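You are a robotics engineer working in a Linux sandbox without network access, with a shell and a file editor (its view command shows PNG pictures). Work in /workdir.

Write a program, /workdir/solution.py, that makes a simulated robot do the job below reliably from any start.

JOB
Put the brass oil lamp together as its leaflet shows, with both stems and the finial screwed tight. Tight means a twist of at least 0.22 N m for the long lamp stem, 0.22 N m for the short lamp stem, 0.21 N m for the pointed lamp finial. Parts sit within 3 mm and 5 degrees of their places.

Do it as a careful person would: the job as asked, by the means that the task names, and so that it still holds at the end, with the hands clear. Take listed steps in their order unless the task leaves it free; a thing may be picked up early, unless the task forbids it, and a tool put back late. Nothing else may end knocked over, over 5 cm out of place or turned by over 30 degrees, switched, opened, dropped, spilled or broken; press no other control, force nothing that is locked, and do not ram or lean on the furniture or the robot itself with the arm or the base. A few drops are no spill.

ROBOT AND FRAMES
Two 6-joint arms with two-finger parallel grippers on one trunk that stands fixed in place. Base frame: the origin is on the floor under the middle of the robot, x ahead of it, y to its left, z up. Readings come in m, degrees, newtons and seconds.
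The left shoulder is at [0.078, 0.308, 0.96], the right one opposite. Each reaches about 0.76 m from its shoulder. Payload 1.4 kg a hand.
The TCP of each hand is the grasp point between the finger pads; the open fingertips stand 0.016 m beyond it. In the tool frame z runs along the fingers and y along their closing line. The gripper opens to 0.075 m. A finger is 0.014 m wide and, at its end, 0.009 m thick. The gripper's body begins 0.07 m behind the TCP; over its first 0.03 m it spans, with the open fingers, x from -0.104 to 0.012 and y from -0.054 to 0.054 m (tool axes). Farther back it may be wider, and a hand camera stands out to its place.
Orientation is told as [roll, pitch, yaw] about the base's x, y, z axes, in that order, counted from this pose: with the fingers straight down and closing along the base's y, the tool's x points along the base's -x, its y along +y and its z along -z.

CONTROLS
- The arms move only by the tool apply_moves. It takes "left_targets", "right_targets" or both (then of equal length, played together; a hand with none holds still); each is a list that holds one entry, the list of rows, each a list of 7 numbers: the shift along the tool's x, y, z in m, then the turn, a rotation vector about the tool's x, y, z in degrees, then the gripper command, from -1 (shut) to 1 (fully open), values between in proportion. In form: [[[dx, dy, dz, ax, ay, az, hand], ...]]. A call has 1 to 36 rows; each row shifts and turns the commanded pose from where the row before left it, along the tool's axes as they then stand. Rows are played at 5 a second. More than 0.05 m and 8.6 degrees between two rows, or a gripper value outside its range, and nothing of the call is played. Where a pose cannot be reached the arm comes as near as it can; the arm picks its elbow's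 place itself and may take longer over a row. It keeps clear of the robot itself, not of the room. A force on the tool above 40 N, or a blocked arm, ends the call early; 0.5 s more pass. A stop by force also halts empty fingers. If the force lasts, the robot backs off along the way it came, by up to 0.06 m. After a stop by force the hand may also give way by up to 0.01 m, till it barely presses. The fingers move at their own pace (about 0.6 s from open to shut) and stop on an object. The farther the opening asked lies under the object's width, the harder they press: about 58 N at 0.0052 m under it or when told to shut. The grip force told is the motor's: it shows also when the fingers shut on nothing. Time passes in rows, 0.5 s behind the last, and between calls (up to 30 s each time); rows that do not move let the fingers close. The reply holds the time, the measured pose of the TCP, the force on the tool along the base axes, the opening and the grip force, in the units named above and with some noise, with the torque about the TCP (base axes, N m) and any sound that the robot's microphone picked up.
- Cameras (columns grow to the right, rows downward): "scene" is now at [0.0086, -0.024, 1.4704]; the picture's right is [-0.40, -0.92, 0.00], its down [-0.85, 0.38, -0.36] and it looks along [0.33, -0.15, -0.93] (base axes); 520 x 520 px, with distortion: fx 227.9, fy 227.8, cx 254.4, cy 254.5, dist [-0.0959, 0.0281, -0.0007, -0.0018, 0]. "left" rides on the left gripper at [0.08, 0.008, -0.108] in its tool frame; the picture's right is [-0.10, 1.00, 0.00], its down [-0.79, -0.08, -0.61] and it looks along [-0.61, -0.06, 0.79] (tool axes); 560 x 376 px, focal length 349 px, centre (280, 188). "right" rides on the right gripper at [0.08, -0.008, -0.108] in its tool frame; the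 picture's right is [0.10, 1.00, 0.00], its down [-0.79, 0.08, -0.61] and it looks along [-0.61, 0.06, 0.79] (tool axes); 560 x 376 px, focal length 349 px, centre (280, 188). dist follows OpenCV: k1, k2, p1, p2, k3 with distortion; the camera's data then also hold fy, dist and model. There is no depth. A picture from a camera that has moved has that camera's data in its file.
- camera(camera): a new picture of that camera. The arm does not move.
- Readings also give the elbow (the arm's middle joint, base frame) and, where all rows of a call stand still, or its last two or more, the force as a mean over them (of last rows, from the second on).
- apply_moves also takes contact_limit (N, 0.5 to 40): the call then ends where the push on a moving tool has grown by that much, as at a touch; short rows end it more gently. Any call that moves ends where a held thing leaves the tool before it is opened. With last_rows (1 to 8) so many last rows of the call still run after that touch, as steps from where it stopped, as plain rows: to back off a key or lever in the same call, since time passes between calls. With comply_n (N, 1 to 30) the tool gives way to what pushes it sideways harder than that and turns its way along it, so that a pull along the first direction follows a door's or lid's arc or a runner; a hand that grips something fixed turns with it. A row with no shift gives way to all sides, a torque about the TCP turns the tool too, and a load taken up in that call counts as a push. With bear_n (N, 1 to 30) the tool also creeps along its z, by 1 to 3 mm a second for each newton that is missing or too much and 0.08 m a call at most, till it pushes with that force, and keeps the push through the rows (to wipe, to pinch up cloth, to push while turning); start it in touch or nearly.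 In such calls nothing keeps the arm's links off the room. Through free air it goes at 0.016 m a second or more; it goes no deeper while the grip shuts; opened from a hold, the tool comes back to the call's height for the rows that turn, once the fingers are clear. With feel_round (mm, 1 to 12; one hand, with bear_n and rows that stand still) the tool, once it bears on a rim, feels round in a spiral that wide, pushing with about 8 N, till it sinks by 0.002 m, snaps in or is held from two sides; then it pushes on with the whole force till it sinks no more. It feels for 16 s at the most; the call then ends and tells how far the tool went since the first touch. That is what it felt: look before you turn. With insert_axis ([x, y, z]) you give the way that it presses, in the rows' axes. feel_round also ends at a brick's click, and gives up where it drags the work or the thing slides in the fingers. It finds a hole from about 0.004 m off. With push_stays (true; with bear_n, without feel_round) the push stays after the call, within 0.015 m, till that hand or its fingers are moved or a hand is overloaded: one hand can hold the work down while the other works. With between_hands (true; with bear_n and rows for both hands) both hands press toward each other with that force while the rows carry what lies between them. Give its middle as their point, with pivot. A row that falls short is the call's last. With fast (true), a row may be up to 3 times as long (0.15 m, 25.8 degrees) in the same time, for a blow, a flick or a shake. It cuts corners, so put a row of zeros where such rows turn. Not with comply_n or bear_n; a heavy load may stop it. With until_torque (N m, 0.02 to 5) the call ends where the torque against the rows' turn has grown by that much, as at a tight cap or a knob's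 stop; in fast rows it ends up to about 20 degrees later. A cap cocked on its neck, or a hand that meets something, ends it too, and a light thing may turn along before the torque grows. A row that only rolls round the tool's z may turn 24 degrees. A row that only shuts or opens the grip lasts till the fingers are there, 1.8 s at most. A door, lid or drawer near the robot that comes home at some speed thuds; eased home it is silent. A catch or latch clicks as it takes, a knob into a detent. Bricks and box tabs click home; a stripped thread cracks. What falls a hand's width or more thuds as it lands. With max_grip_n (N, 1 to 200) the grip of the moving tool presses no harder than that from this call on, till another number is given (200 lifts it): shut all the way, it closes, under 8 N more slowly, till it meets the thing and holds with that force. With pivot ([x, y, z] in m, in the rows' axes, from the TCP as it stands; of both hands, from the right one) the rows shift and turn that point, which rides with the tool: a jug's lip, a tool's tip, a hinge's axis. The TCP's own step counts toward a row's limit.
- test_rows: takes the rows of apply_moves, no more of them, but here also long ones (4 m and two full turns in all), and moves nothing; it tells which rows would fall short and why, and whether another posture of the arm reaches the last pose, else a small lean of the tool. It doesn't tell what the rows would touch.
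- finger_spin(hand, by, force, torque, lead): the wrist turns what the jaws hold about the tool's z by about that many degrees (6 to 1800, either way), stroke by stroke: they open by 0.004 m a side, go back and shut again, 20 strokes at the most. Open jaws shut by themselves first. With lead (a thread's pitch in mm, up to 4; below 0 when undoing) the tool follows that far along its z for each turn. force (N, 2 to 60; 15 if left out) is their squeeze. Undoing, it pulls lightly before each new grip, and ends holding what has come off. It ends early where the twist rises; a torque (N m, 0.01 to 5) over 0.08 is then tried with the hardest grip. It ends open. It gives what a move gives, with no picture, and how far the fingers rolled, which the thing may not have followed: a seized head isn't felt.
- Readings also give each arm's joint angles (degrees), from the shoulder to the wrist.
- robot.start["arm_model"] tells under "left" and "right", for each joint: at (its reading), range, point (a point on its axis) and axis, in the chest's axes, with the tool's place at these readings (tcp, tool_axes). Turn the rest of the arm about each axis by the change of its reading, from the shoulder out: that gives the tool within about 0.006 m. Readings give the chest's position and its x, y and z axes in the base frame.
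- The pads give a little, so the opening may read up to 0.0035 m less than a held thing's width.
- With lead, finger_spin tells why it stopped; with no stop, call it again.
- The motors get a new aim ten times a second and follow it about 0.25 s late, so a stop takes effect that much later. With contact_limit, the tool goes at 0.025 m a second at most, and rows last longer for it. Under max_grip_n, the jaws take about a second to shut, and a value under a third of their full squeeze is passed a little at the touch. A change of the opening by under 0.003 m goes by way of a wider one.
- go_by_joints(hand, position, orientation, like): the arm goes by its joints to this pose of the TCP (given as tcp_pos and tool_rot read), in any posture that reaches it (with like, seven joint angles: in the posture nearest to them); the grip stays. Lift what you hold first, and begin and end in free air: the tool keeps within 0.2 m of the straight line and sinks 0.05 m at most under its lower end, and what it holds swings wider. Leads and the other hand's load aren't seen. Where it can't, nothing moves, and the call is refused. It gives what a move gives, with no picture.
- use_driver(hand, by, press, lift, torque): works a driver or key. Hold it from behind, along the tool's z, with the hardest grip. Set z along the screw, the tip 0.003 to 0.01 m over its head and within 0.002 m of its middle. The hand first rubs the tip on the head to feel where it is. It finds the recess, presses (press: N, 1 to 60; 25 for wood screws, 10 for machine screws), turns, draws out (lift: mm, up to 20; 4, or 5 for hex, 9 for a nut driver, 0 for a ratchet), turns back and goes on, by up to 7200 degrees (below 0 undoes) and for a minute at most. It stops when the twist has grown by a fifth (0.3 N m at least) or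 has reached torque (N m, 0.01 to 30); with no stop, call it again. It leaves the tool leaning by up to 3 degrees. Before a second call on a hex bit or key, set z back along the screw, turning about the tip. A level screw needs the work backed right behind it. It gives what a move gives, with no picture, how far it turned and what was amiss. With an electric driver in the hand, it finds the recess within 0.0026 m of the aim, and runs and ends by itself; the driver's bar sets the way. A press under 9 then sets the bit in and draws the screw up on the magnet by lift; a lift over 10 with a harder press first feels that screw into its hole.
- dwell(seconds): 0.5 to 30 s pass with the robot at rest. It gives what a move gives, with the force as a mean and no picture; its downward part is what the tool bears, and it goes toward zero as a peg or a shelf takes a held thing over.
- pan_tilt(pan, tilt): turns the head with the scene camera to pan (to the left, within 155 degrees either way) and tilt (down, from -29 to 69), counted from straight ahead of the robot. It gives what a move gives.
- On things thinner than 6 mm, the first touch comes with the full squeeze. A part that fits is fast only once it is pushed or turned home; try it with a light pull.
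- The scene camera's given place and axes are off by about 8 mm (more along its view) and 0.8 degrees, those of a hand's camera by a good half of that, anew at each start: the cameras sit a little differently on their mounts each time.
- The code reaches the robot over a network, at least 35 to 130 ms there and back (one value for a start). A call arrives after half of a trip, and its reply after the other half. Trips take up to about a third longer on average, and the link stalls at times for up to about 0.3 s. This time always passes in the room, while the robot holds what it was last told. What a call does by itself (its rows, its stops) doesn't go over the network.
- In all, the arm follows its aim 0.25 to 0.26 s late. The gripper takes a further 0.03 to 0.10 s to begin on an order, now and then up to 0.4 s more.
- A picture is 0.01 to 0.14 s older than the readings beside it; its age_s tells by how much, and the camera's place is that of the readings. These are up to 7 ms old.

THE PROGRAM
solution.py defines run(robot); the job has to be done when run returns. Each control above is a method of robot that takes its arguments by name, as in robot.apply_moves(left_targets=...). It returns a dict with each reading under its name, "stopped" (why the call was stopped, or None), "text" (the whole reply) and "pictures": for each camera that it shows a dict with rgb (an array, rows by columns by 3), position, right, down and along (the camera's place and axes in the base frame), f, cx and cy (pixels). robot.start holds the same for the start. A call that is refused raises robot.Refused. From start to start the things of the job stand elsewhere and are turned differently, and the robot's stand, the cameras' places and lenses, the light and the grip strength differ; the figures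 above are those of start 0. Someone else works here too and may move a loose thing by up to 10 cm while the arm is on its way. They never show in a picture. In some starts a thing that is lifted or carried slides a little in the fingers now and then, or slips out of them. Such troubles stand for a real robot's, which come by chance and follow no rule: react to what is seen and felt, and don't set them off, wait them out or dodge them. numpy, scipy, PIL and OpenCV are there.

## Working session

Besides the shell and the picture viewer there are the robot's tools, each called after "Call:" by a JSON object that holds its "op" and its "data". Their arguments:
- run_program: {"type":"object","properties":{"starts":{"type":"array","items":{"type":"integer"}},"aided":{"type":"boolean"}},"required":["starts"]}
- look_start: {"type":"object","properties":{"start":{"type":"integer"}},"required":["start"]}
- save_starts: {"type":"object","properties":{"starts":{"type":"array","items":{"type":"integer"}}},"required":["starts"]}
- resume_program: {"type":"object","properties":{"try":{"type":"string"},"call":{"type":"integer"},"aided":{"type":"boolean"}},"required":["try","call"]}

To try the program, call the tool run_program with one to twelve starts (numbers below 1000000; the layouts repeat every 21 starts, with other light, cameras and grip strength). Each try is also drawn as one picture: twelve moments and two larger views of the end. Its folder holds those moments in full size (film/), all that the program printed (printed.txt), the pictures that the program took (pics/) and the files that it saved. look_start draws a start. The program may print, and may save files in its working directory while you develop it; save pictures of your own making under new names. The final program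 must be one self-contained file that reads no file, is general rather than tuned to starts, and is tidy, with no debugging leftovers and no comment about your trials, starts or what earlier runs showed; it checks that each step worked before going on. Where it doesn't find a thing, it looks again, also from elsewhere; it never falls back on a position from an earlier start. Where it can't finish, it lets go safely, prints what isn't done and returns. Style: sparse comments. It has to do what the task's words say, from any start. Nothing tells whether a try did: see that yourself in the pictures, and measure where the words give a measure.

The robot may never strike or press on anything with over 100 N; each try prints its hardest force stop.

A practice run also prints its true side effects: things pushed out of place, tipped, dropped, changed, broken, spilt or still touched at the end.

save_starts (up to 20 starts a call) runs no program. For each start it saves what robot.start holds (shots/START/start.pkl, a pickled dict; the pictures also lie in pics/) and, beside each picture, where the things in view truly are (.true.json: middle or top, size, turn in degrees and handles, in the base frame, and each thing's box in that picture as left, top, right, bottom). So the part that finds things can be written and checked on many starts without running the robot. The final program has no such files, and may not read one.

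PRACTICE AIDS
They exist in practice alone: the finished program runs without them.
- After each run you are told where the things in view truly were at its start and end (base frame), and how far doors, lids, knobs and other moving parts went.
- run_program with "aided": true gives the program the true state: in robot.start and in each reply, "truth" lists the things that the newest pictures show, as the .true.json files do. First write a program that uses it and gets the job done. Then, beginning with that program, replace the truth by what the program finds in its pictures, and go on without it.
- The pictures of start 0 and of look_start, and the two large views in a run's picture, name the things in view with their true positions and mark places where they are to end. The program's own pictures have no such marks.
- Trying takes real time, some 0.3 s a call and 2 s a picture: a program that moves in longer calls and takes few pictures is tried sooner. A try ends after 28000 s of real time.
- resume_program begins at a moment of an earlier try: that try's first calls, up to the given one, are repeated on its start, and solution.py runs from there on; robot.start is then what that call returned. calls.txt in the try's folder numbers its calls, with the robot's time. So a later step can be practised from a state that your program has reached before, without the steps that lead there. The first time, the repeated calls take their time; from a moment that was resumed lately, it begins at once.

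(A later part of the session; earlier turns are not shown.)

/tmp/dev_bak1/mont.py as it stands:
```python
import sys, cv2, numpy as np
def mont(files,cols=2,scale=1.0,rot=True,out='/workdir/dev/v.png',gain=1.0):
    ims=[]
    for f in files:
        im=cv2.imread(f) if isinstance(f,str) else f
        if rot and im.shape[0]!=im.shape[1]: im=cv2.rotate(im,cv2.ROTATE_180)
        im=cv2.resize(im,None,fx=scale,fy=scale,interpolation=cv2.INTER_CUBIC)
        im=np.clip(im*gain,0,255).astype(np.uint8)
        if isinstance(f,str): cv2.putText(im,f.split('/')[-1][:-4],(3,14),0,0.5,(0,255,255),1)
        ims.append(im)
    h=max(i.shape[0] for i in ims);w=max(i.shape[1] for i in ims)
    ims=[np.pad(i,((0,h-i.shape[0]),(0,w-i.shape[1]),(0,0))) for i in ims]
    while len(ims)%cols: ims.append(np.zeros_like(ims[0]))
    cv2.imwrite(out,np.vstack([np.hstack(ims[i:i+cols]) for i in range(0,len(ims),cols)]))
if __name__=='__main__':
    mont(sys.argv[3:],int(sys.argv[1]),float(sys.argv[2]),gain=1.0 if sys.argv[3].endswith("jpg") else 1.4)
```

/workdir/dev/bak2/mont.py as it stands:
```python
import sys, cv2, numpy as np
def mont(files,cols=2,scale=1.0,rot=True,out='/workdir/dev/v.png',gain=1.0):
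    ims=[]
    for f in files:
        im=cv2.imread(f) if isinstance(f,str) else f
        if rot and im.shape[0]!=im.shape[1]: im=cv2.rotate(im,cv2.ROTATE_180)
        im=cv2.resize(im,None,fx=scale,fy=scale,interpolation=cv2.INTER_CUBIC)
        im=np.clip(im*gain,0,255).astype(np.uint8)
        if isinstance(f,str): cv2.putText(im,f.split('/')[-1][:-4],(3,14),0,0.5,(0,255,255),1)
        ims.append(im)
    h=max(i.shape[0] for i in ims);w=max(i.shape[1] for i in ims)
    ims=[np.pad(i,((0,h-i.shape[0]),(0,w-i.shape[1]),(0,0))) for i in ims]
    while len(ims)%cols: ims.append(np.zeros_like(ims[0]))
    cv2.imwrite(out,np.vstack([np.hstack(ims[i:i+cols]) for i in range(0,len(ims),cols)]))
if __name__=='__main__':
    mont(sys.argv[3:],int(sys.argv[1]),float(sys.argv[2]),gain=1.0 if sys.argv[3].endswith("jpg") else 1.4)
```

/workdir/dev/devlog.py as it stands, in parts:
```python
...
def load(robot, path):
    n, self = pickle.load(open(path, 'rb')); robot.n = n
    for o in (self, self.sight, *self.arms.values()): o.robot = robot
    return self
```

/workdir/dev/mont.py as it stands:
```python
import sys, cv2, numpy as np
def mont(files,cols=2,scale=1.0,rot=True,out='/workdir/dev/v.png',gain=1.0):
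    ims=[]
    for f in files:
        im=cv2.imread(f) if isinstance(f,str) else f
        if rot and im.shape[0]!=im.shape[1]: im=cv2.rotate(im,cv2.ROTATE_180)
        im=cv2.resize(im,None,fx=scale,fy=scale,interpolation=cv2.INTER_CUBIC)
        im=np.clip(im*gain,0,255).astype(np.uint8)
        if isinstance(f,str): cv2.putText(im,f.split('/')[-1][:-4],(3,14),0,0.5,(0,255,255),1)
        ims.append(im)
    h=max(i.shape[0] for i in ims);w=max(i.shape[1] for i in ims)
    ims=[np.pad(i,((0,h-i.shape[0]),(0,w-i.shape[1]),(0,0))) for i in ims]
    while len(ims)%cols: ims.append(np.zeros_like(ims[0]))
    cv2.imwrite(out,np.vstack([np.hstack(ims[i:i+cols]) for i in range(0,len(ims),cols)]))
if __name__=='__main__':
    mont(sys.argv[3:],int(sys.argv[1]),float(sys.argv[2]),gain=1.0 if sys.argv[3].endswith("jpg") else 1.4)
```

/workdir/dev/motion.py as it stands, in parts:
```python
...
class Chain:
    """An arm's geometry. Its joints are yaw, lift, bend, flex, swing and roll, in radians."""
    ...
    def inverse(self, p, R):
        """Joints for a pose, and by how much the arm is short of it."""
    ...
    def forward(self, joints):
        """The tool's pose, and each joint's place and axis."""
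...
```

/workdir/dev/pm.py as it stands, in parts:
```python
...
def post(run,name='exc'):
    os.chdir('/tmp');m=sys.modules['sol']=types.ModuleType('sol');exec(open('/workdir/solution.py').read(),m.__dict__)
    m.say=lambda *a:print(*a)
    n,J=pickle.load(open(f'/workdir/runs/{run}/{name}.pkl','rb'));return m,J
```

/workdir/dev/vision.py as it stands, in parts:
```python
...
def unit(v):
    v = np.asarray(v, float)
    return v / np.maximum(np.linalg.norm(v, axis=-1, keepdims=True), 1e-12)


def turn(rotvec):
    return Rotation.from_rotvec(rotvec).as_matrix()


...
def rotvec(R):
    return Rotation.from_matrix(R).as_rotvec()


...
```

```bash
cd /workdir/dev; python3 mont.py 3 1 ../runs/028_start15/d206.jpg ../runs/028_start15/d208.jpg ../runs/028_start15/d210.jpg ../runs/028_start15/d222.jpg ../runs/028_start15/d224.jpg ../runs/028_start15/d226.jpg
```

```text
(no output)
```

View /workdir/dev/v.png

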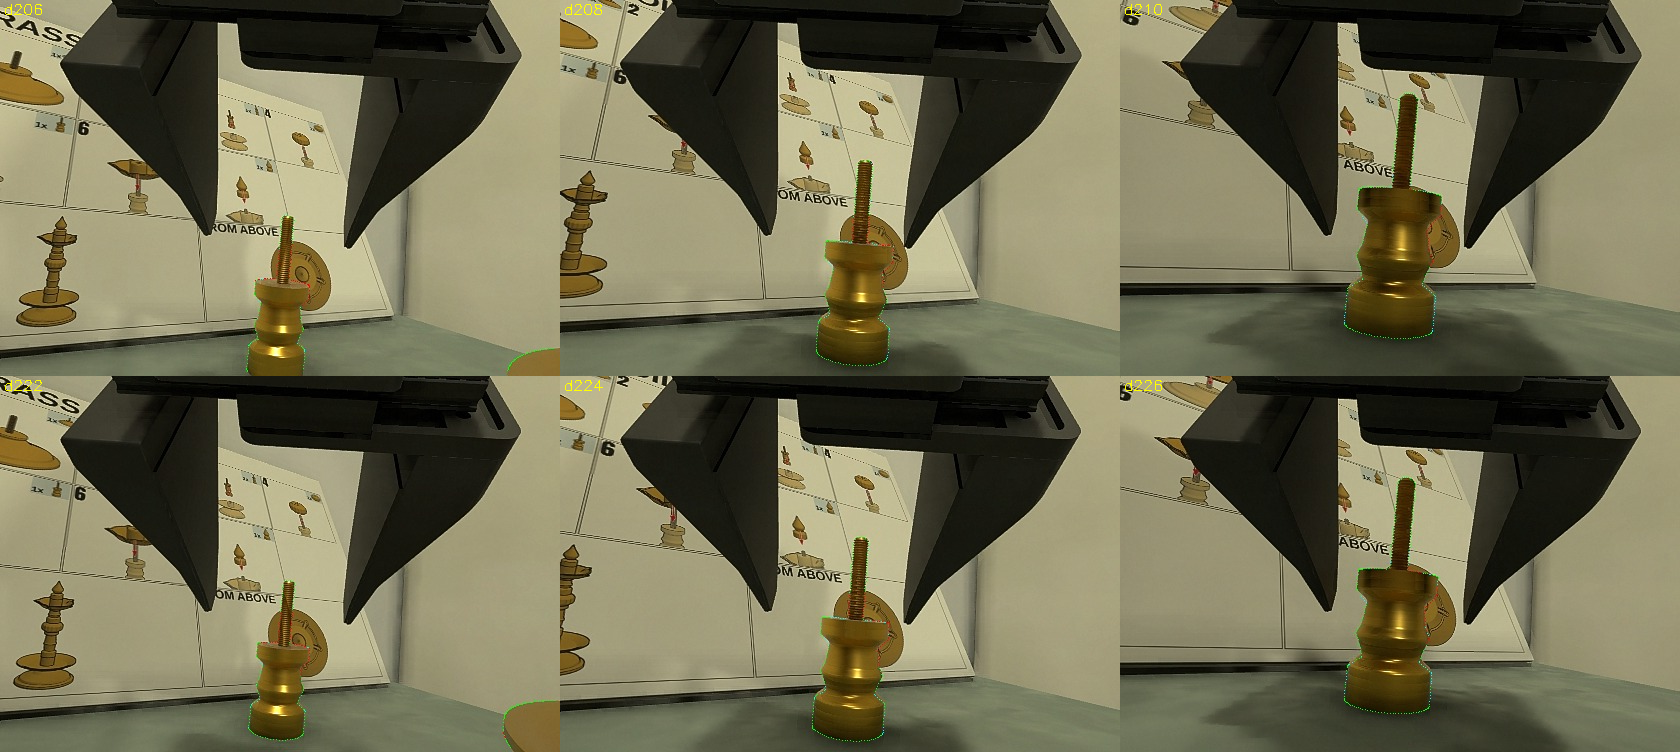

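```bash
cd /workdir/dev; cat track.py | sed -n 1,191p; cat pm.py
```

```text
from motion import *

# The edge of one finger as its hand's camera sees it, from the outer base round the tip; y counts from the pad.
FINGER = np.array([(9.6, 27.1, -69.5), (7.7, 6.6, -15.3), (6.7, 2.3, 13.2), (5.3, 0, 13.5), (-7.3, 0, 13),
                   (-44, 0, -40.7)]) / 1000
RAIL = np.array([(10, -80, -63), (10, 80, -63), (10, 80, -100), (10, -80, -100)]) / 1000
FINGER_BALLS = np.array([(3, 2.5, 11, 3.5), (-4, 2.5, 11, 3.5), (3, 3.5, 3, 4), (-7, 3.5, 3, 4), (2, 4.5, -7, 5),
                         (-12, 4.5, -7, 5), (1, 6, -18, 6), (-18, 6, -18, 6), (0, 9, -31, 9), (-26, 8, -31, 8),
                         (-2, 12, -48, 12), (-40, 11, -48, 11), (-2, 15, -63, 12), (-70, 12, -62, 12)]) / 1000
BODY_BALLS = np.array([(x, y, -80, 18) for x in (-88, -48, -5) for y in (-38, 0, 38)]
                      + [(-44, 0, z, 32) for z in (-115, -150, -185)]
                      + [(x, 0, -108, 10) for x in (10, 32, 54)]) / 1000
CAMERA_BALL = 0.024


class Estimate:
    """All that is uncertain, with its covariance."""

    def __init__(self):
        self.x, self.P = np.zeros(0), np.zeros((0, 0))

    def add(self, sigma):
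        slot = np.arange(len(sigma)) + len(self.x)
        self.x, self.P = np.r_[self.x, np.zeros(len(slot))], np.pad(self.P, (0, len(slot)))
        self.reset(slot, sigma)
        return slot

    def reset(self, slot, sigma):
        self.x[slot] = self.P[slot] = self.P[:, slot] = 0
        self.loosen(slot, sigma)

    def loosen(self, slot, sigma):
        self.P[slot, slot] += np.square(sigma)

    def step(self, prior, info, J, r, weight, scale):
        """Moves x so that the residuals r + J dx shrink, sparing outliers; returns the new information."""
        dx = np.zeros(len(self.x))
        for spread in (4, 2, 1, 1):
            w = weight / (1 + ((r + J @ dx) / (spread * scale)) ** 2)
            H = J.T @ (J * w[:, None]) + info
            dx = np.linalg.solve(H, -J.T @ (w * r) - info @ (self.x - prior))
        self.x = self.x + dx
        return H


def twists(point, axes):
    """Twists about the origin for shifts along the axes and turns about them through the point."""
    return np.block([[axes, np.cross(point, axes.T).T], [np.zeros((3, 3)), axes]])


class Frame:
    """An uncertain pose that rides on a parent."""

    def __init__(self, estimate):
        self.estimate, self.slot = estimate, estimate.add(np.ones(6))
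        self.parent, self.origin, self.axes = None, np.zeros(3), np.eye(3)

    def carrier(self):
        if self.parent is None:
            return np.zeros(3), np.eye(3), np.zeros((6, len(self.estimate.x)))
        return self.parent.state()

    def attach(self, parent, p, R, shift, tilt):
        self.parent = parent
        at, axes, _ = self.carrier()
        self.origin, self.axes = (p - at) @ axes, axes.T @ R
        self.estimate.reset(self.slot, np.r_[np.ones(3) * shift, np.ones(3) * np.radians(tilt)])

    def state(self):
        """Place, axes, and the twist that each number of the estimate gives them."""
        p, R, T = self.carrier()
        x = self.estimate.x[self.slot]
        p, R = p + R @ (self.origin + self.axes @ x[:3]), R @ self.axes
        T[:, self.slot] = twists(p, R)
        return p, R @ turn(x[3:]), T


class Part(Frame):
    """A part of the lamp; its frame lies where the fingers take it."""

    def __init__(self, estimate, shape):
        super().__init__(estimate)
        self.shape, self.axis, self.known, self.mounted = shape, UP, False, False

    def put(self, parent, body, shift, tilt):
        self.attach(parent, body.at(self.shape.grip), np.eye(3), shift, tilt)
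        self.axis, self.known = body.axis, True

    def loosen(self, shift, tilt=0.0):
        self.estimate.loosen(self.slot, np.r_[np.ones(3) * shift, np.ones(3) * np.radians(tilt)])

    def body(self):
        p, R, _ = self.state()
        return Body(self.shape, p - self.shape.grip * R @ self.axis, R @ self.axis)

    @property
    def whole(self):
        """The part that stands for all that is fixed together with this one."""
        return self.parent if self.mounted else self

    @property
    def found(self):
        return self.known and (self.parent.known if isinstance(self.parent, Part) else True)


class Limb:
    """An arm as it truly stands: its readings corrected for joint offsets, sag and the place of its stand."""

    SAG = np.radians([0, 0.03, 0.15, 0.22, 0.28, 0])

    def __init__(self, start, name, estimate):
        self.name, self.estimate = name, estimate
        model = start['arm_model'][name]
        self.chain = Chain(model, np.array(start['chest position']))
        self.offsets = estimate.add(np.radians([1.0, 1.0, 1.3, 2.5, 2.5, 3.5]))
        self.play = estimate.add(np.ones(6))
        self.sag = estimate.add(np.radians([0.001, 0.03, 0.06, 0.12, 0.15, 0.001]))
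        self.stand = estimate.add([0.008, 0.006, 0.005, 0.008, 0.016, 0.0002])
        self.held, self.camera_fitted = None, False
        self.note(start)
        view = View(start['pictures'][name])
        axes = Rotation.from_matrix(np.array(model['tool_axes']).T).as_matrix()
        self.mount = (view.eye - start[name + '_tcp_pos']) @ axes, axes.T @ view.R
        self.camera = Frame(estimate)
        p, R = self.pose()
        self.camera.attach(self, p + R @ self.mount[0], R @ self.mount[1], 0.005, 0.45)

    @property
    def payload(self):
        return 0.8 * self.held.shape.mass if self.held else 0.0

    def note(self, reply):
        self.reading = {key[len(self.name) + 1:]: np.array(value, float) for key, value in reply.items()
                        if key.startswith(self.name + '_')}
        self.opening = float(self.reading['opening'])
        R = Rotation.from_euler('xyz', self.reading['tool_rot'], degrees=True).as_matrix() @ TOOL_DOWN
        self.joints = self.chain.inverse(self.reading['tcp_pos'], R)[0]

    def note_view(self, view):
        R = view.R @ self.mount[1].T
        self.joints = self.chain.inverse(view.eye - R @ self.mount[0], R)[0]
        self.estimate.reset(self.play, np.radians([0.08, 0.06, 0.08] + [0.2 if self.held else 0.1] * 3))

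    def errors(self, joints):
        x = self.estimate.x
        return x[self.offsets] + x[self.play] + (self.SAG + x[self.sag]) * self.chain.loads(joints, self.payload)

    def truly(self, joints):
        """The true pose of the tool and the joints' places and axes, at these readings."""
        p, R, points, axes = self.chain.forward(joints + self.errors(joints))
        x, base = self.estimate.x[self.stand], self.chain.base
        tilt = turn(x[3:])
        return (p - base) @ tilt.T + base + x[:3], tilt @ R, (points - base) @ tilt.T + base + x[:3], axes @ tilt.T

    def pose(self):
        return self.truly(self.joints)[:2]

    def solve(self, p, R):
        """The readings at which the tool truly has this pose, and their least distance in degrees from a limit."""
        x, base = self.estimate.x[self.stand], self.chain.base
        tilt = turn(x[3:])
        joints, short = self.chain.inverse((p - base - x[:3]) @ tilt + base, tilt.T @ R)
        joints = joints - self.errors(joints - self.errors(joints))
        slack = np.degrees(np.minimum(joints - self.chain.low, self.chain.high - joints)).min(axis=-1)
        return joints, np.minimum(slack, np.minimum(-1000 * short, np.degrees(joints[..., 2] - LEAST_BEND) - 3))

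    def state(self):
        p, R, points, axes = self.truly(self.joints)
        T = np.zeros((6, len(self.estimate.x)))
        T[:, self.offsets] = T[:, self.play] = np.c_[np.cross(points, axes), axes].T
        T[:, self.sag] = T[:, self.offsets] * self.chain.loads(self.joints, self.payload)
        T[:, self.stand] = twists(self.chain.base, np.eye(3))
        return p, R, T

    def balls(self, joints, opening):
        """Centres and radii of balls that fill the fingers, the gripper and the arm."""
        p, R, points, axes = self.truly(joints)
        finger = FINGER_BALLS + [0, opening / 2, 0, 0]
        eye = self.mount[0] + self.mount[1] @ (self.estimate.x[self.camera.slot[:3]] - [0, 0, 0.004])
        tool = np.vstack([finger, finger * [1, -1, 1, 1], BODY_BALLS, [*eye, CAMERA_BALL]])
        shoulder, elbow, knuckle, wrist = np.moveaxis(points[..., 1:5, :], -2, 0)
        motor = wrist + 0.065 * np.cross(unit(wrist - knuckle), axes[..., 1, :])
        crank = elbow + 0.058 * np.cross(unit(knuckle - elbow), axes[..., 1, :])
        links = np.stack([motor] + [knuckle + s * (crank - knuckle) for s in np.linspace(0, 1, 6)]
                         + [elbow + s * (shoulder - elbow) for s in (0, 0.25, 0.5)], axis=-2)
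        centres = np.concatenate([p[..., None, :] + tool[:, :3] @ np.swapaxes(R, -1, -2), links], axis=-2)
        return centres, np.r_[tool[:, 3], [0.04] * 6, [0.05] * 4]

    def fingers(self):
        p, R = self.pose()
        return [p + ((FINGER + [0, self.opening / 2, 0]) * [1, side, 1]) @ R.T for side in (-1, 1)]
import sys,types,pickle,os
def post(run,name='exc'):
    os.chdir('/tmp');m=sys.modules['sol']=types.ModuleType('sol');exec(open('/workdir/solution.py').read(),m.__dict__)
    m.say=lambda *a:print(*a)
    n,J=pickle.load(open(f'/workdir/runs/{run}/{name}.pkl','rb'));return m,J
```

```bash
cd /workdir/dev; cat > t12.py <<'E'
from pm import *
import numpy as np,glob
from scipy.spatial.transform import Rotation as Ro
run=sys.argv[1]; d='/workdir/runs/'+run
calls=pickle.load(open(d+'/calls.pkl','rb'))
s=int(d.split('start')[1]); st=pickle.load(open(f'/workdir/shots/{s}/start.pkl','rb'))
cps={}
for f in glob.glob(d+'/*.pkl'):
    if 'calls' in f: continue
    m,J=post(run,os.path.basename(f)[:-4]); cps[pickle.load(open(f,'rb'))[0]]=J
h='right'
ch=m.Chain(st['arm_model'][h],np.array(st['chest position']))
rd=lambda r:(np.array(r[h+'_tcp_pos']),Ro.from_euler('xyz',r[h+'_tool_rot'],degrees=True).as_matrix()@m.TOOL_DOWN)
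p,R=rd(st)
lo,hi=int(sys.argv[2]),int(sys.argv[3])
for n,c in enumerate(calls):
    if c[0]=='apply_moves' and h+'_targets' in c[1]:
        for row in np.array(c[1][h+'_targets'][0]):
            p=p+R@row[:3];R=R@m.turn(np.radians(row[3:6]))
        if lo<=n+1<=hi:
            q=np.degrees(ch.inverse(p,R)[0]);a=np.degrees(ch.inverse(*rd(c[2]))[0])
            print(n+1,len(c[1][h+'_targets'][0]),'cmd',q,p*1000,'meas-cmd',a-q,(rd(c[2])[0]-p)*1000,(c[2]['stopped'] or '')[:50], c[2]['text'].split('\n')[0][:150])
        if c[2]['stopped'] or 'out of reach' in c[2]['text']: p,R=rd(c[2])
    if n+1 in cps:
        a=cps[n+1].arms[h]; print('CP',n+1,'aim',np.degrees(a.aim),'cmd',np.degrees(ch.inverse(p,R)[0]),'joints',np.degrees(a.joints),'lead',np.degrees(a.lead), (ch.forward(a.aim)[0]-p)*1000)
E
python3 t12.py 028_start15 195 232 | cut -c1-330
```

```text
CP 19 aim [ -2.4  30.7  71.   64.   13.1 -14. ] cmd [ -2.4  30.7  71.   64.   13.1 -14. ] joints [ -2.3  30.8  71.2  63.9  12.7 -13.7] lead [0. 0. 0. 0. 0. 0.] [-0. -0. -0.]
CP 62 aim [ 12.6  25.  109.2  -4.8   3.2   0. ] cmd [ 12.6  25.  109.2  -4.8   3.2   0. ] joints [ 12.8  25.3 109.8  -6.5   2.7   0.2] lead [-0.2 -0.4  0.  -2.3  0.   0.1] [-0. -0. -0.]
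CP 175 aim [11.7 26.1 74.8 47.3  6.3 -6.8] cmd [11.7 26.1 74.8 47.3  6.3 -6.8] joints [11.8 26.1 75.2 46.5  7.3 -7.2] lead [ 0.2 -0.  -0.1  0.2 -1.1  1. ] [ 0. -0. -0.]
195 4 cmd [13.1 43.4 40.8 70.7  2.   1.1] [ 559.5 -176.8  940.7] meas-cmd [-0.   0.1  0.2  1.   0.7 -1. ] [-5.2 -0.1 -3.4]  time_s: 347.8
197 13 cmd [13.1 43.4 49.6 61.9  2.   1.1] [ 560.3 -176.7  902. ] meas-cmd [-0.1  0.2 -7.7  9.   0.7 -1.1] [-6.  -1.2 30.5] stopped in row 3 (right hand): the force on the to time_s: 349.4
198 12 cmd [13.  43.5 49.9 63.1  2.7 -0. ] [ 554.1 -177.9  898.9] meas-cmd [ 0.  -0.1 -0.1  0.2 -0.   0. ] [-0.2  0.3  1.1]  time_s: 352.4
199 2 cmd [13.  43.5 49.9 63.1  2.7 -0. ] [ 554.1 -177.9  898.9] meas-cmd [ 0.1 -0.1 -0.   0.1 -0.   0.1] [-0.4  0.7  0.8]  time_s: 353.5
200 4 cmd [12.8 36.3 49.4 70.8  2.8 -0.2] [ 529.6 -185.4  953.7] meas-cmd [ 0.1  0.4 -0.6  0.1 -0.1  0.2] [ 1.3  1.4 -0.6]  time_s: 354.9
CP 201 aim [13.  36.  50.4 68.6  2.   1. ] cmd [12.8 36.3 49.4 70.8  2.8 -0.2] joints [12.9 36.7 48.9 70.9  2.7 -0. ] lead [ 0.   0.7 -1.9  0.3 -0.4  0.9] [ 5.1  1.7 -0.2]
204 11 cmd [ 27.2  53.2  69.3   2.7 -14.8  11.6] [620.6 -49.5 811.2] meas-cmd [-0.2 -0.4 -0.   0.2  0.6 -0.6] [ 0.6 -0.1  3.2]  time_s: 359.3
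205 2 cmd [ 27.2  53.2  69.3   2.7 -14.8  11.6] [620.6 -49.5 811.2] meas-cmd [-0.2 -0.2 -0.3  0.2  0.5 -0.5] [1.5 0.1 3.2]  time_s: 360.5
207 5 cmd [ 25.9  66.9  49.    9.  -13.4  10.7] [667.  -39.5 782.1] meas-cmd [ 0.1 -0.3 -0.5  0.3 -0.   0.3] [1.3 2.5 5.3]  time_s: 362.4
209 7 cmd [ 24.4  79.7  27.8  16.6 -13.4  10. ] [703.8 -42.3 762.6] meas-cmd [ 0.1 -0.1 -0.6  0.3  0.1  0.1] [1.4 1.7 4.6]  time_s: 364.8
211 3 cmd [ 24.3  80.7  25.6  17.6 -13.6  10.1] [706.8 -42.1 763.2] meas-cmd [ 0.1 -0.2 -0.3  0.1  0.   0.2] [1.1 2.4 4.6]  time_s: 366.4
212 4 cmd [ 24.3  81.4  25.7  18.4 -13.7  10. ] [701.9 -45.  751.5] meas-cmd [ 0.  -0.1 -0.5  0.2  0.1  0.1] [1.3 1.5 3.8]  time_s: 367.7
213 3 cmd [ 24.4  81.6  25.8  18.6 -13.7  10. ] [700.5 -45.  749. ] meas-cmd [ 0.   0.2 -1.1  0.5  0.2  0. ] [2.1 1.8 4.3]  time_s: 368.9
214 3 cmd [ 24.4  81.5  25.7  18.4 -13.8  10.1] [701.5 -44.4 751.3] meas-cmd [-0.   0.1 -0.6  0.4  0.2 -0. ] [0.8 0.8 1.7]  time_s: 370.1
215 2 cmd [ 24.4  81.5  25.7  18.4 -13.8  10.1] [701.5 -44.4 751.3] meas-cmd [ 0.1 -0.  -0.3  0.3  0.4  0.1] [-0.2  2.   1.2]  time_s: 371.4
216 2 cmd [ 24.4  81.5  25.7  18.4 -13.8  10.1] [701.5 -44.4 751.3] meas-cmd [ 0.1  0.1 -0.7  0.6  0.5  0.1] [0.2 2.5 1.7]  time_s: 373.0
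217 6 cmd [ 26.   62.7  56.8   6.4 -15.2  11.1] [651.  -50.4 782.9] meas-cmd [-0.1  0.1  0.1 -0.1  0.4 -0.2] [-0.5 -0.4 -1.9]  time_s: 374.8
220 4 cmd [ 27.2  53.4  68.9   2.9 -14.8  11.5] [621.5 -49.3 811.1] meas-cmd [-0.1  0.6 -0.7  0.4 -0.1  0. ] [ 1.2 -0.8 -3. ]  time_s: 377.1
221 2 cmd [ 27.2  53.4  68.9   2.9 -14.8  11.5] [621.5 -49.3 811.1] meas-cmd [-0.1  0.5 -0.5  0.3 -0.1 -0. ] [ 1.  -0.7 -2.5]  time_s: 378.0
223 5 cmd [ 25.5  68.1  46.4  10.3 -13.2  10.6] [673.3 -40.2 783.1] meas-cmd [-0.  -0.2 -0.6  0.4 -0.1  0.2] [1.8 0.8 4.5]  time_s: 380.0
225 8 cmd [ 24.2  80.7  25.5  17.7 -13.2   9.9] [707.1 -43.  763.5] meas-cmd [ 0.  -0.7  0.5 -0.1 -0.   0.1] [0.4 0.3 4.7]  time_s: 382.5
227 4 cmd [ 24.1  81.4  25.7  18.1 -13.4   9.9] [703.9 -46.4 753.3] meas-cmd [ 0.1 -0.6  0.5 -0.3 -0.1  0. ] [0.6 1.  4.4]  time_s: 384.4
228 4 cmd [ 24.   81.9  25.8  18.9 -13.3  10. ] [699.9 -48.8 744.3] meas-cmd [-0.  -0.3 -0.  -0.2  0.1 -0.1] [1.8 0.6 4. ]  time_s: 385.8
229 4 cmd [ 24.1  81.8  25.8  19.  -13.4  10.1] [699.5 -48.6 744.7] meas-cmd [-0.  -0.3  0.2 -0.3  0.1 -0.1] [0.9 0.1 2.2]  time_s: 387.2
230 4 cmd [ 24.1  81.8  25.8  19.1 -13.5  10.1] [699.3 -48.4 744.8] meas-cmd [-0.  -0.3  0.2 -0.2  0.2 -0.2] [0.7 0.3 2.1]  time_s: 388.6
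231 2 cmd [ 24.1  81.8  25.8  19.1 -13.5  10.1] [699.3 -48.4 744.8] meas-cmd [ 0.1 -0.2 -1.1 -0.6  0.1 -0.1] [ 6.2  4.7 12.2] stopped in row 2 (right hand): the held thing left time_s: 390.1
232 2 cmd [ 24.2  81.6  24.6  18.5 -13.4  10. ] [705.5 -43.7 757. ] meas-cmd [ 0.  -0.2  0.6 -0.3 -0.1  0. ] [-0.9 -0.5 -1.1]  time_s: 391.5
CP 235 aim [ 25.1  65.3  45.5  14.  -14.1  10.5] cmd [ 25.1  65.3  45.5  14.  -14.1  10.5] joints [ 25.1  65.4  45.8  14.3 -13.9  10.4] lead [0. 0. 0. 0. 0. 0.] [-0. -0.  0.]
```

```bash
cd /workdir/dev; cat > t13.py <<'E'
import pickle,glob,collections,re
C=collections.Counter()
for d in sorted(glob.glob('/workdir/runs/02[2-9]*')):
    try: calls=pickle.load(open(d+'/calls.pkl','rb'))
    except Exception: continue
    for c in calls:
        if c[2].get('stopped'): C[re.sub(r'[\d.]+','#',c[2]['stopped'])]+=1
for k,v in C.most_common(): print(v,k)
E
python3 t13.py; python3 - <<'E'
import pickle
calls=pickle.load(open('/workdir/runs/028_start15/calls.pkl','rb'))
print(calls[196][2]['text'])
print(calls[196][1])
E
grep -n "fell short" -B6 /workdir/runs/028_start8/log.txt | cut -c1-250
```

```text
45 stopped in row # (right hand): the torque grew by the amount asked; the commanded pose is now the measured one
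17 stopped in row # (right hand): the force on the tool changed by as much as was asked; the commanded pose now lies on the row's line, as far along as the tool got
5 stopped in row # (left hand): the torque grew by the amount asked; the commanded pose is now the measured one
3 stopped in row # (right hand): the held thing left the tool; the commanded pose is now the measured one
2 stopped in row # (left hand): the arm was blocked (forearm on something outside); the commanded pose is now the measured one
2 stopped in row # (left hand): the force on the tool changed by as much as was asked; the commanded pose now lies on the row's line, as far along as the tool got
2 stopped in row # (right hand): the force on the tool passed its limit at # N (the readings are from after the stop) (hand on the robot's body); the commanded pose is now the measured one
1 stopped in row # (right hand): the arm was blocked (hand on the robot's body); the commanded pose is now the measured one
time_s: 349.4
left_tcp_pos: [0.1807, 0.4933, 0.9837]
left_tool_rot: [0.0, -10.8, 50.2]
left_force: [0.7, 0.6, 0.5]
left_moment: [-0.04, -0.02, 0.0]
left_opening: 0.075
left_grasp_force: 0.1
left_joint angles: [-57.6, -10.0, 0.0, 111.9, 67.4, 88.7, -7.2]
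left_elbow: [0.0477, 0.2773, 1.2215]
right_tcp_pos: [0.5543, -0.1779, 0.9325]
right_tool_rot: [2.7, -23.5, 13.0]
right_force: [-4.4, -1.3, -5.2]
right_moment: [-0.01, -0.03, 0.0]
right_opening: 0.0482
right_grasp_force: 54.9
right_joint angles: [13.0, 43.6, 0.0, 55.9, 57.0, 87.3, 0.1]
right_elbow: [0.2577, -0.256, 1.1494]
right joints allow a turn about the tool's z of: [120.0, -120.0]
chest position: [0.0001, 0.0001, 0.96]
chest axes: [[1.0, 0.0, -0.0001], [0.0, 1.0, 0.0], [0.0001, 0.0, 1.0]]
head pan, tilt: [-7.0, 56.8]
stopped in row 3 (right hand): the force on the tool changed by as much as was asked; the commanded pose now lies on the row's line, as far along as the tool got
{'right_targets': [[[0.0011848093840929796, -0.00012149802360974656, 0.002713236718029562, 7.807564945804688e-06, -0.0008276163736424618, -2.4137004689692766e-05, -1.0], [0.0011887874262260232, -0.00012152151084135736, 0.0027144584155965237, -1.715860363092048e-05, -0.00039971456869346554, -9.364222144049555e-06, -1.0], [0.001191111938212819, -0.00012160447860976916, 0.0027154919721553697, -1.551122772993472e-05, -0.0003147162923337472, -6.426698809226391e-06, -1.0], [0.0011933542413994614, -0.00012168448332223696, 0.0027164872496512503, -1.3926153017952505e-05, -0.0002328332059150744, -3.595903687223118e-06, -1.0], [0.0011955217004696195, -0.0001217617428791523, 0.002717446362812546, -1.2398661440712596e-05, -0.00015382624248114606, -8.636158527274149e-07, -1.0], [0.00119762078117755, -0.00012183644854220017, 0.002718371167117823, -1.092460522607962e-05, -7.748538224413392e-05, 1.7773853310995583e-06, -1.0], [0.001199657182694592, -0.00012190876882470239, 0.002719263296089637, -9.500324005828549e-06, -3.6254286257279253e-06, 4.333465683269411e-06, -1.0], [0.0012016359466957742, -0.00012197885270515191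, 0.0027201241922197514, -8.122576315010418e-06, 6.791748112799364e-05, 6.810256370680462e-06, -1.0], [0.001203561547880205, -0.00012204683230100672, 0.002720955132813187, -6.788482601343485e-06, 0.00013728877753201528, 9.21275384883142e-06, -1.0], [0.0012054379695532204, -0.0001221128251046132, 0.0027217572517029393, -5.495477591515159e-06, 0.00020461788747060816, 1.1545403464804423e-05, -1.0], [0.0012072687671048242, -0.00012217693586749094, 0.0027225315576192353, -4.241270085822469e-06, 0.00027002027778665126, 1.3812169825751822e-05, -1.0], [0.001209057121618894, -0.00012223925819464384, 0.002723278949813209, -3.0238090140535016e-06, 0.0003335991860714133, 1.6016596420227784e-05, -1.0], [0.0012108058853786653, -0.00012229987590143992, 0.0027240002314149994, -1.8412544909907204e-06, 0.0003954470920807835, 1.8161856274751026e-05, -1.0]]], 'contact_limit': 12}
174-   TAP [-1.6  0.8  0.5] [-0.3  0.8 -1.2] [6.3 2.8 4.8]
175-   TAP [1.5 0.4 3.1] [ 1.7 -0.  -5.7] [ 2.9  1.8 -1.9]
176-[244] look right [-0.1  0.2  0. ] [0.1 0.  0. ] drip 1.00/20 bead 0.69/74 shor 0.80/182 oil  0.99/19 
177-      in hand [-4.4  0.2  2.7] lean 24.2 side 0.1 op 32.9
178-   IN? [ 1.8  0.6 -8.6] [6.1 3.4 0.3] ([0.484, -0.108, 0.963], 88.0, 0)
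179-screw right 35 83.28033635845738 -36.719663641542624
180:TROUBLE the arm fell short
```

```bash
cd /workdir/dev; cat > t14.py <<'E'
from pm import *
import numpy as np,glob
from scipy.spatial.transform import Rotation as Ro
m,J=post('028_start15','drip')
for d in sorted(glob.glob('/workdir/runs/02[2-9]*')):
    try: calls=pickle.load(open(d+'/calls.pkl','rb'))
    except Exception: continue
    s=int(d.split('start')[1]); st=pickle.load(open(f'/workdir/shots/{s}/start.pkl','rb'))
    for h in ('left','right'):
        rd=lambda r:(np.array(r[h+'_tcp_pos']),Ro.from_euler('xyz',r[h+'_tool_rot'],degrees=True).as_matrix()@m.TOOL_DOWN)
        seq=[(n,c) for n,c in enumerate(calls) if c[0]=='apply_moves' and h+'_targets' in c[1]]
        def play(p,R,c):
            out=[(p,R)]
            for row in np.array(c[1][h+'_targets'][0]):
                p=p+R@row[:3];R=R@m.turn(np.radians(row[3:6]));out.append((p,R))
            return out
        p,R=rd(st)
        for i,(n,c) in enumerate(seq):
            o=play(p,R,c);p,R=o[-1]
            if c[2]['stopped'] and 'as far' in c[2]['stopped']:
                pm_,Rm=rd(c[2]);u=m.unit(o[-1][0]-o[0][0]);pl=o[0][0]+u*((pm_-o[0][0])@u)
                # regress: mean residual under "measured", in later free moves
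                a,A=pm_,Rm;E=[]
                for n2,c2 in seq[i+1:i+40]:
                    if c2[2]['stopped']:break
                    a,A=play(a,A,c2)[-1];b,B=rd(c2[2])
                    if c2[2][h+'_grasp_force']<5 and len(c2[1][h+'_targets'][0])>3:
                        w=m.rotvec(B@A.T);E.append(np.r_[(b-a-np.cross(w,a-pm_)*0)*1000,np.degrees(w)])
                print(d[-11:],h[0],n+1,'line-meas',(pl-pm_)*1000,np.degrees(m.rotvec(R@Rm.T)),'later meas-H1',np.mean(E,0) if E else None,len(E))
            if c[2]['stopped'] or 'out of reach' in c[2]['text']: p,R=rd(c[2])
E
python3 t14.py; python3 t12.py 028_start8 243 256 | cut -c1-300 | grep -v ^CP; python3 - <<'E'
import pickle
calls=pickle.load(open('/workdir/runs/028_start8/calls.pkl','rb'))
for n,c in enumerate(calls):
    if 'out of reach' in c[2]['text']: print(n+1,c[2]['text'][-600:])
E
```

```text
/022_start1 r 40 line-meas [9.  1.5 0.2] [ 0.6 -2.5  0.2] later meas-H1 [ 0.8  0.   0.3 -0.1 -0.2 -0.2] 11
022_start11 r 61 line-meas [7.6 1.1 0. ] [ 1.7 -2.5 -0.1] later meas-H1 [-0.1  0.8  2.7  0.2 -0.3 -0. ] 8
022_start11 r 133 line-meas [ 6.8  5.6 -0. ] [ 1.9 -1.9  0.1] later meas-H1 [-0.3 -0.4  0.6 -0.5  0.2  0. ] 9
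022_start14 r 417 line-meas [ 0.4 -0.2 -1.6] [ 0.2  0.  -0.6] later meas-H1 [ 0.3  0.   0.6  0.  -0.2 -0.2] 10
/024_start0 l 78 line-meas [ 4.6  4.8 -0.1] [-0.2 -1.6  0.9] later meas-H1 None 0
/025_start3 l 222 line-meas [ 5.8  0.6 -0.1] [ 0.1 -1.1 -0.1] later meas-H1 [-0.1 -0.6 -0.   0.1  0.3  0.3] 2
/025_start3 r 62 line-meas [ 3.8  6.8 -0.2] [ 2.1 -2.5  0.8] later meas-H1 [ 0.  -0.7  0.6 -0.1  0.   0. ] 11
/025_start3 r 110 line-meas [-2.6  4.9  0.1] [2.6 1.7 0.4] later meas-H1 [-0.9 -1.2  1.4  0.3  0.7  0.1] 13
026_start11 r 115 line-meas [15.   8.6  6.6] [ 1.3 -0.8 -0.4] later meas-H1 None 0
026_start11 r 116 line-meas [2.  0.6 1.3] [ 0.4 -0.5 -0. ] later meas-H1 None 0
026_start11 r 117 line-meas [0.1 0.4 0.7] [-0.   0.  -0.1] later meas-H1 [ 2.  -0.5 -0.7 -0.2 -1.1 -0.6] 9
026_start18 r 203 line-meas [5.8 5.2 0.2] [ 2.1 -1.5 -1.3] later meas-H1 [-5.1 -2.9 20.2 -0.4  0.2  0.2] 21
026_start18 r 275 line-meas [-0.6  4.1  0. ] [ 0.8  0.2 -0.1] later meas-H1 [ 0.2 -0.3 -0.9 -0.2 -0.2  0.2] 6
027_start18 r 400 line-meas [ 4.4  6.8 -0.1] [ 2.  -1.9 -0.7] later meas-H1 None 0
027_start18 r 401 line-meas [-0.9  0.9 -0.2] [ 0.  -0.3  0. ] later meas-H1 None 0
027_start18 r 402 line-meas [-0.5  0.4 -0.1] [-0.5 -1.2 -0.7] later meas-H1 [ 1.4 -1.   1.1 -0.1 -0.1 -0.2] 10
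028_start13 r 38 line-meas [13.4  4.6  0.1] [ 1.4 -4.4  0.5] later meas-H1 [ 3.3  0.5  2.9  0.5 -1.7  0.2] 12
028_start15 r 197 line-meas [5.4 1.1 0.1] [ 0.2 -1.5 -1.2] later meas-H1 [ 1.   0.7  2.6  0.1 -0.2  0.1] 13
/028_start8 r 175 line-meas [ 6.7 -2.4 -0.1] [ 0.1 -1.7 -1.2] later meas-H1 [ 0.2 -1.  -0.4 -0.3 -0.6  0. ] 8
243 4 cmd [22.8 29.4 57.6 66.9  3.7  0.3] [ 486.4 -108.7  967.8] meas-cmd [ 0.3 -0.6  1.1  0.1 -0.6  0.1] [-4.9 -1.3 -2.2]  time_s: 420.0
245 2 cmd [22.8 29.4 57.6 66.9  3.7  0.3] [ 486.4 -108.7  967.8] meas-cmd [ 0.2 -0.5  1.  -0.1 -0.5  0.1] [-3.5 -0.9 -1.7]  time_s: 421.8
246 4 cmd [22.5 25.4 51.  77.6  3.8 -0.1] [ 466.  -120.1 1022.2] meas-cmd [ 0.3 -1.2  2.1 -1.8 -0.7  0.3] [-0.8  0.6 -0.7]  time_s: 423.2
247 11 cmd [  9.6  40.6  23.  107.4  35.8 -69.8] [ 482.5 -163.9 1040.2] meas-cmd [ 0.8 -4.7  8.8 -6.4 -2.1  3.8] [-3.6  0.2 -4.4]  time_s: 426.3
249 3 cmd [  9.7  33.6  36.   98.7  35.1 -68.3] [ 477.1 -165.4 1035.6] meas-cmd [ 0.2  0.4 -0.8  1.  -0.2  0.2] [-2.   0.8  0.6]  time_s: 428.4
250 2 cmd [  9.7  33.6  36.   98.7  35.1 -68.3] [ 477.1 -165.4 1035.6] meas-cmd [ 0.2  0.3 -0.8  1.  -0.2  0.2] [-2.1  0.8  0.6]  time_s: 429.5
252 4 cmd [ 14.   32.2  48.2  85.3  34.4 -63.3] [ 479.9 -132.5  993.9] meas-cmd [ 0.1 -0.1  0.   0.5  0.5 -0.6] [-2.5  1.5  0.4]  time_s: 431.5
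254 6 cmd [ 16.7  33.1  53.5  77.   33.5 -59.7] [ 483.8 -110.1  965.4] meas-cmd [-0.  -0.2 -0.6  1.   0.7 -0.5] [-2.2  1.1  4.3]  time_s: 434.0
256 3 cmd [ 16.8  33.2  54.1  76.4  33.3 -59.5] [ 483.7 -110.3  962.2] meas-cmd [ 0.1 -0.  -0.4  0.8  0.6 -0.3] [-2.4  2.2  2.3]  time_s: 435.8
247 .0358]
right_tool_rot: [2.9, -35.2, 78.9]
right_force: [5.3, 0.6, 1.8]
right_moment: [-0.05, -0.03, -0.04]
right_opening: 0.054
right_grasp_force: 0.0
right_joint angles: [10.3, 36.0, 0.0, 45.5, 87.3, 56.3, -66.1]
right_elbow: [0.2301, -0.27, 1.1703]
right hand out of reach, approached as far as the arm can: row 11 (row 11: joint 4 at its end (1 is at the shoulder); short by 0.004 m and 3.0 degrees)
right joints allow a turn about the tool's z of: [0.0, -50.0]
chest position: [-0.0001, -0.0001, 0.9598]
chest axes: [[1.0, 0.0, 0.0], [0.0, 1.0, 0.0], [0.0, 0.0, 1.0]]
head pan, tilt: [-9.1, 68.8]
```

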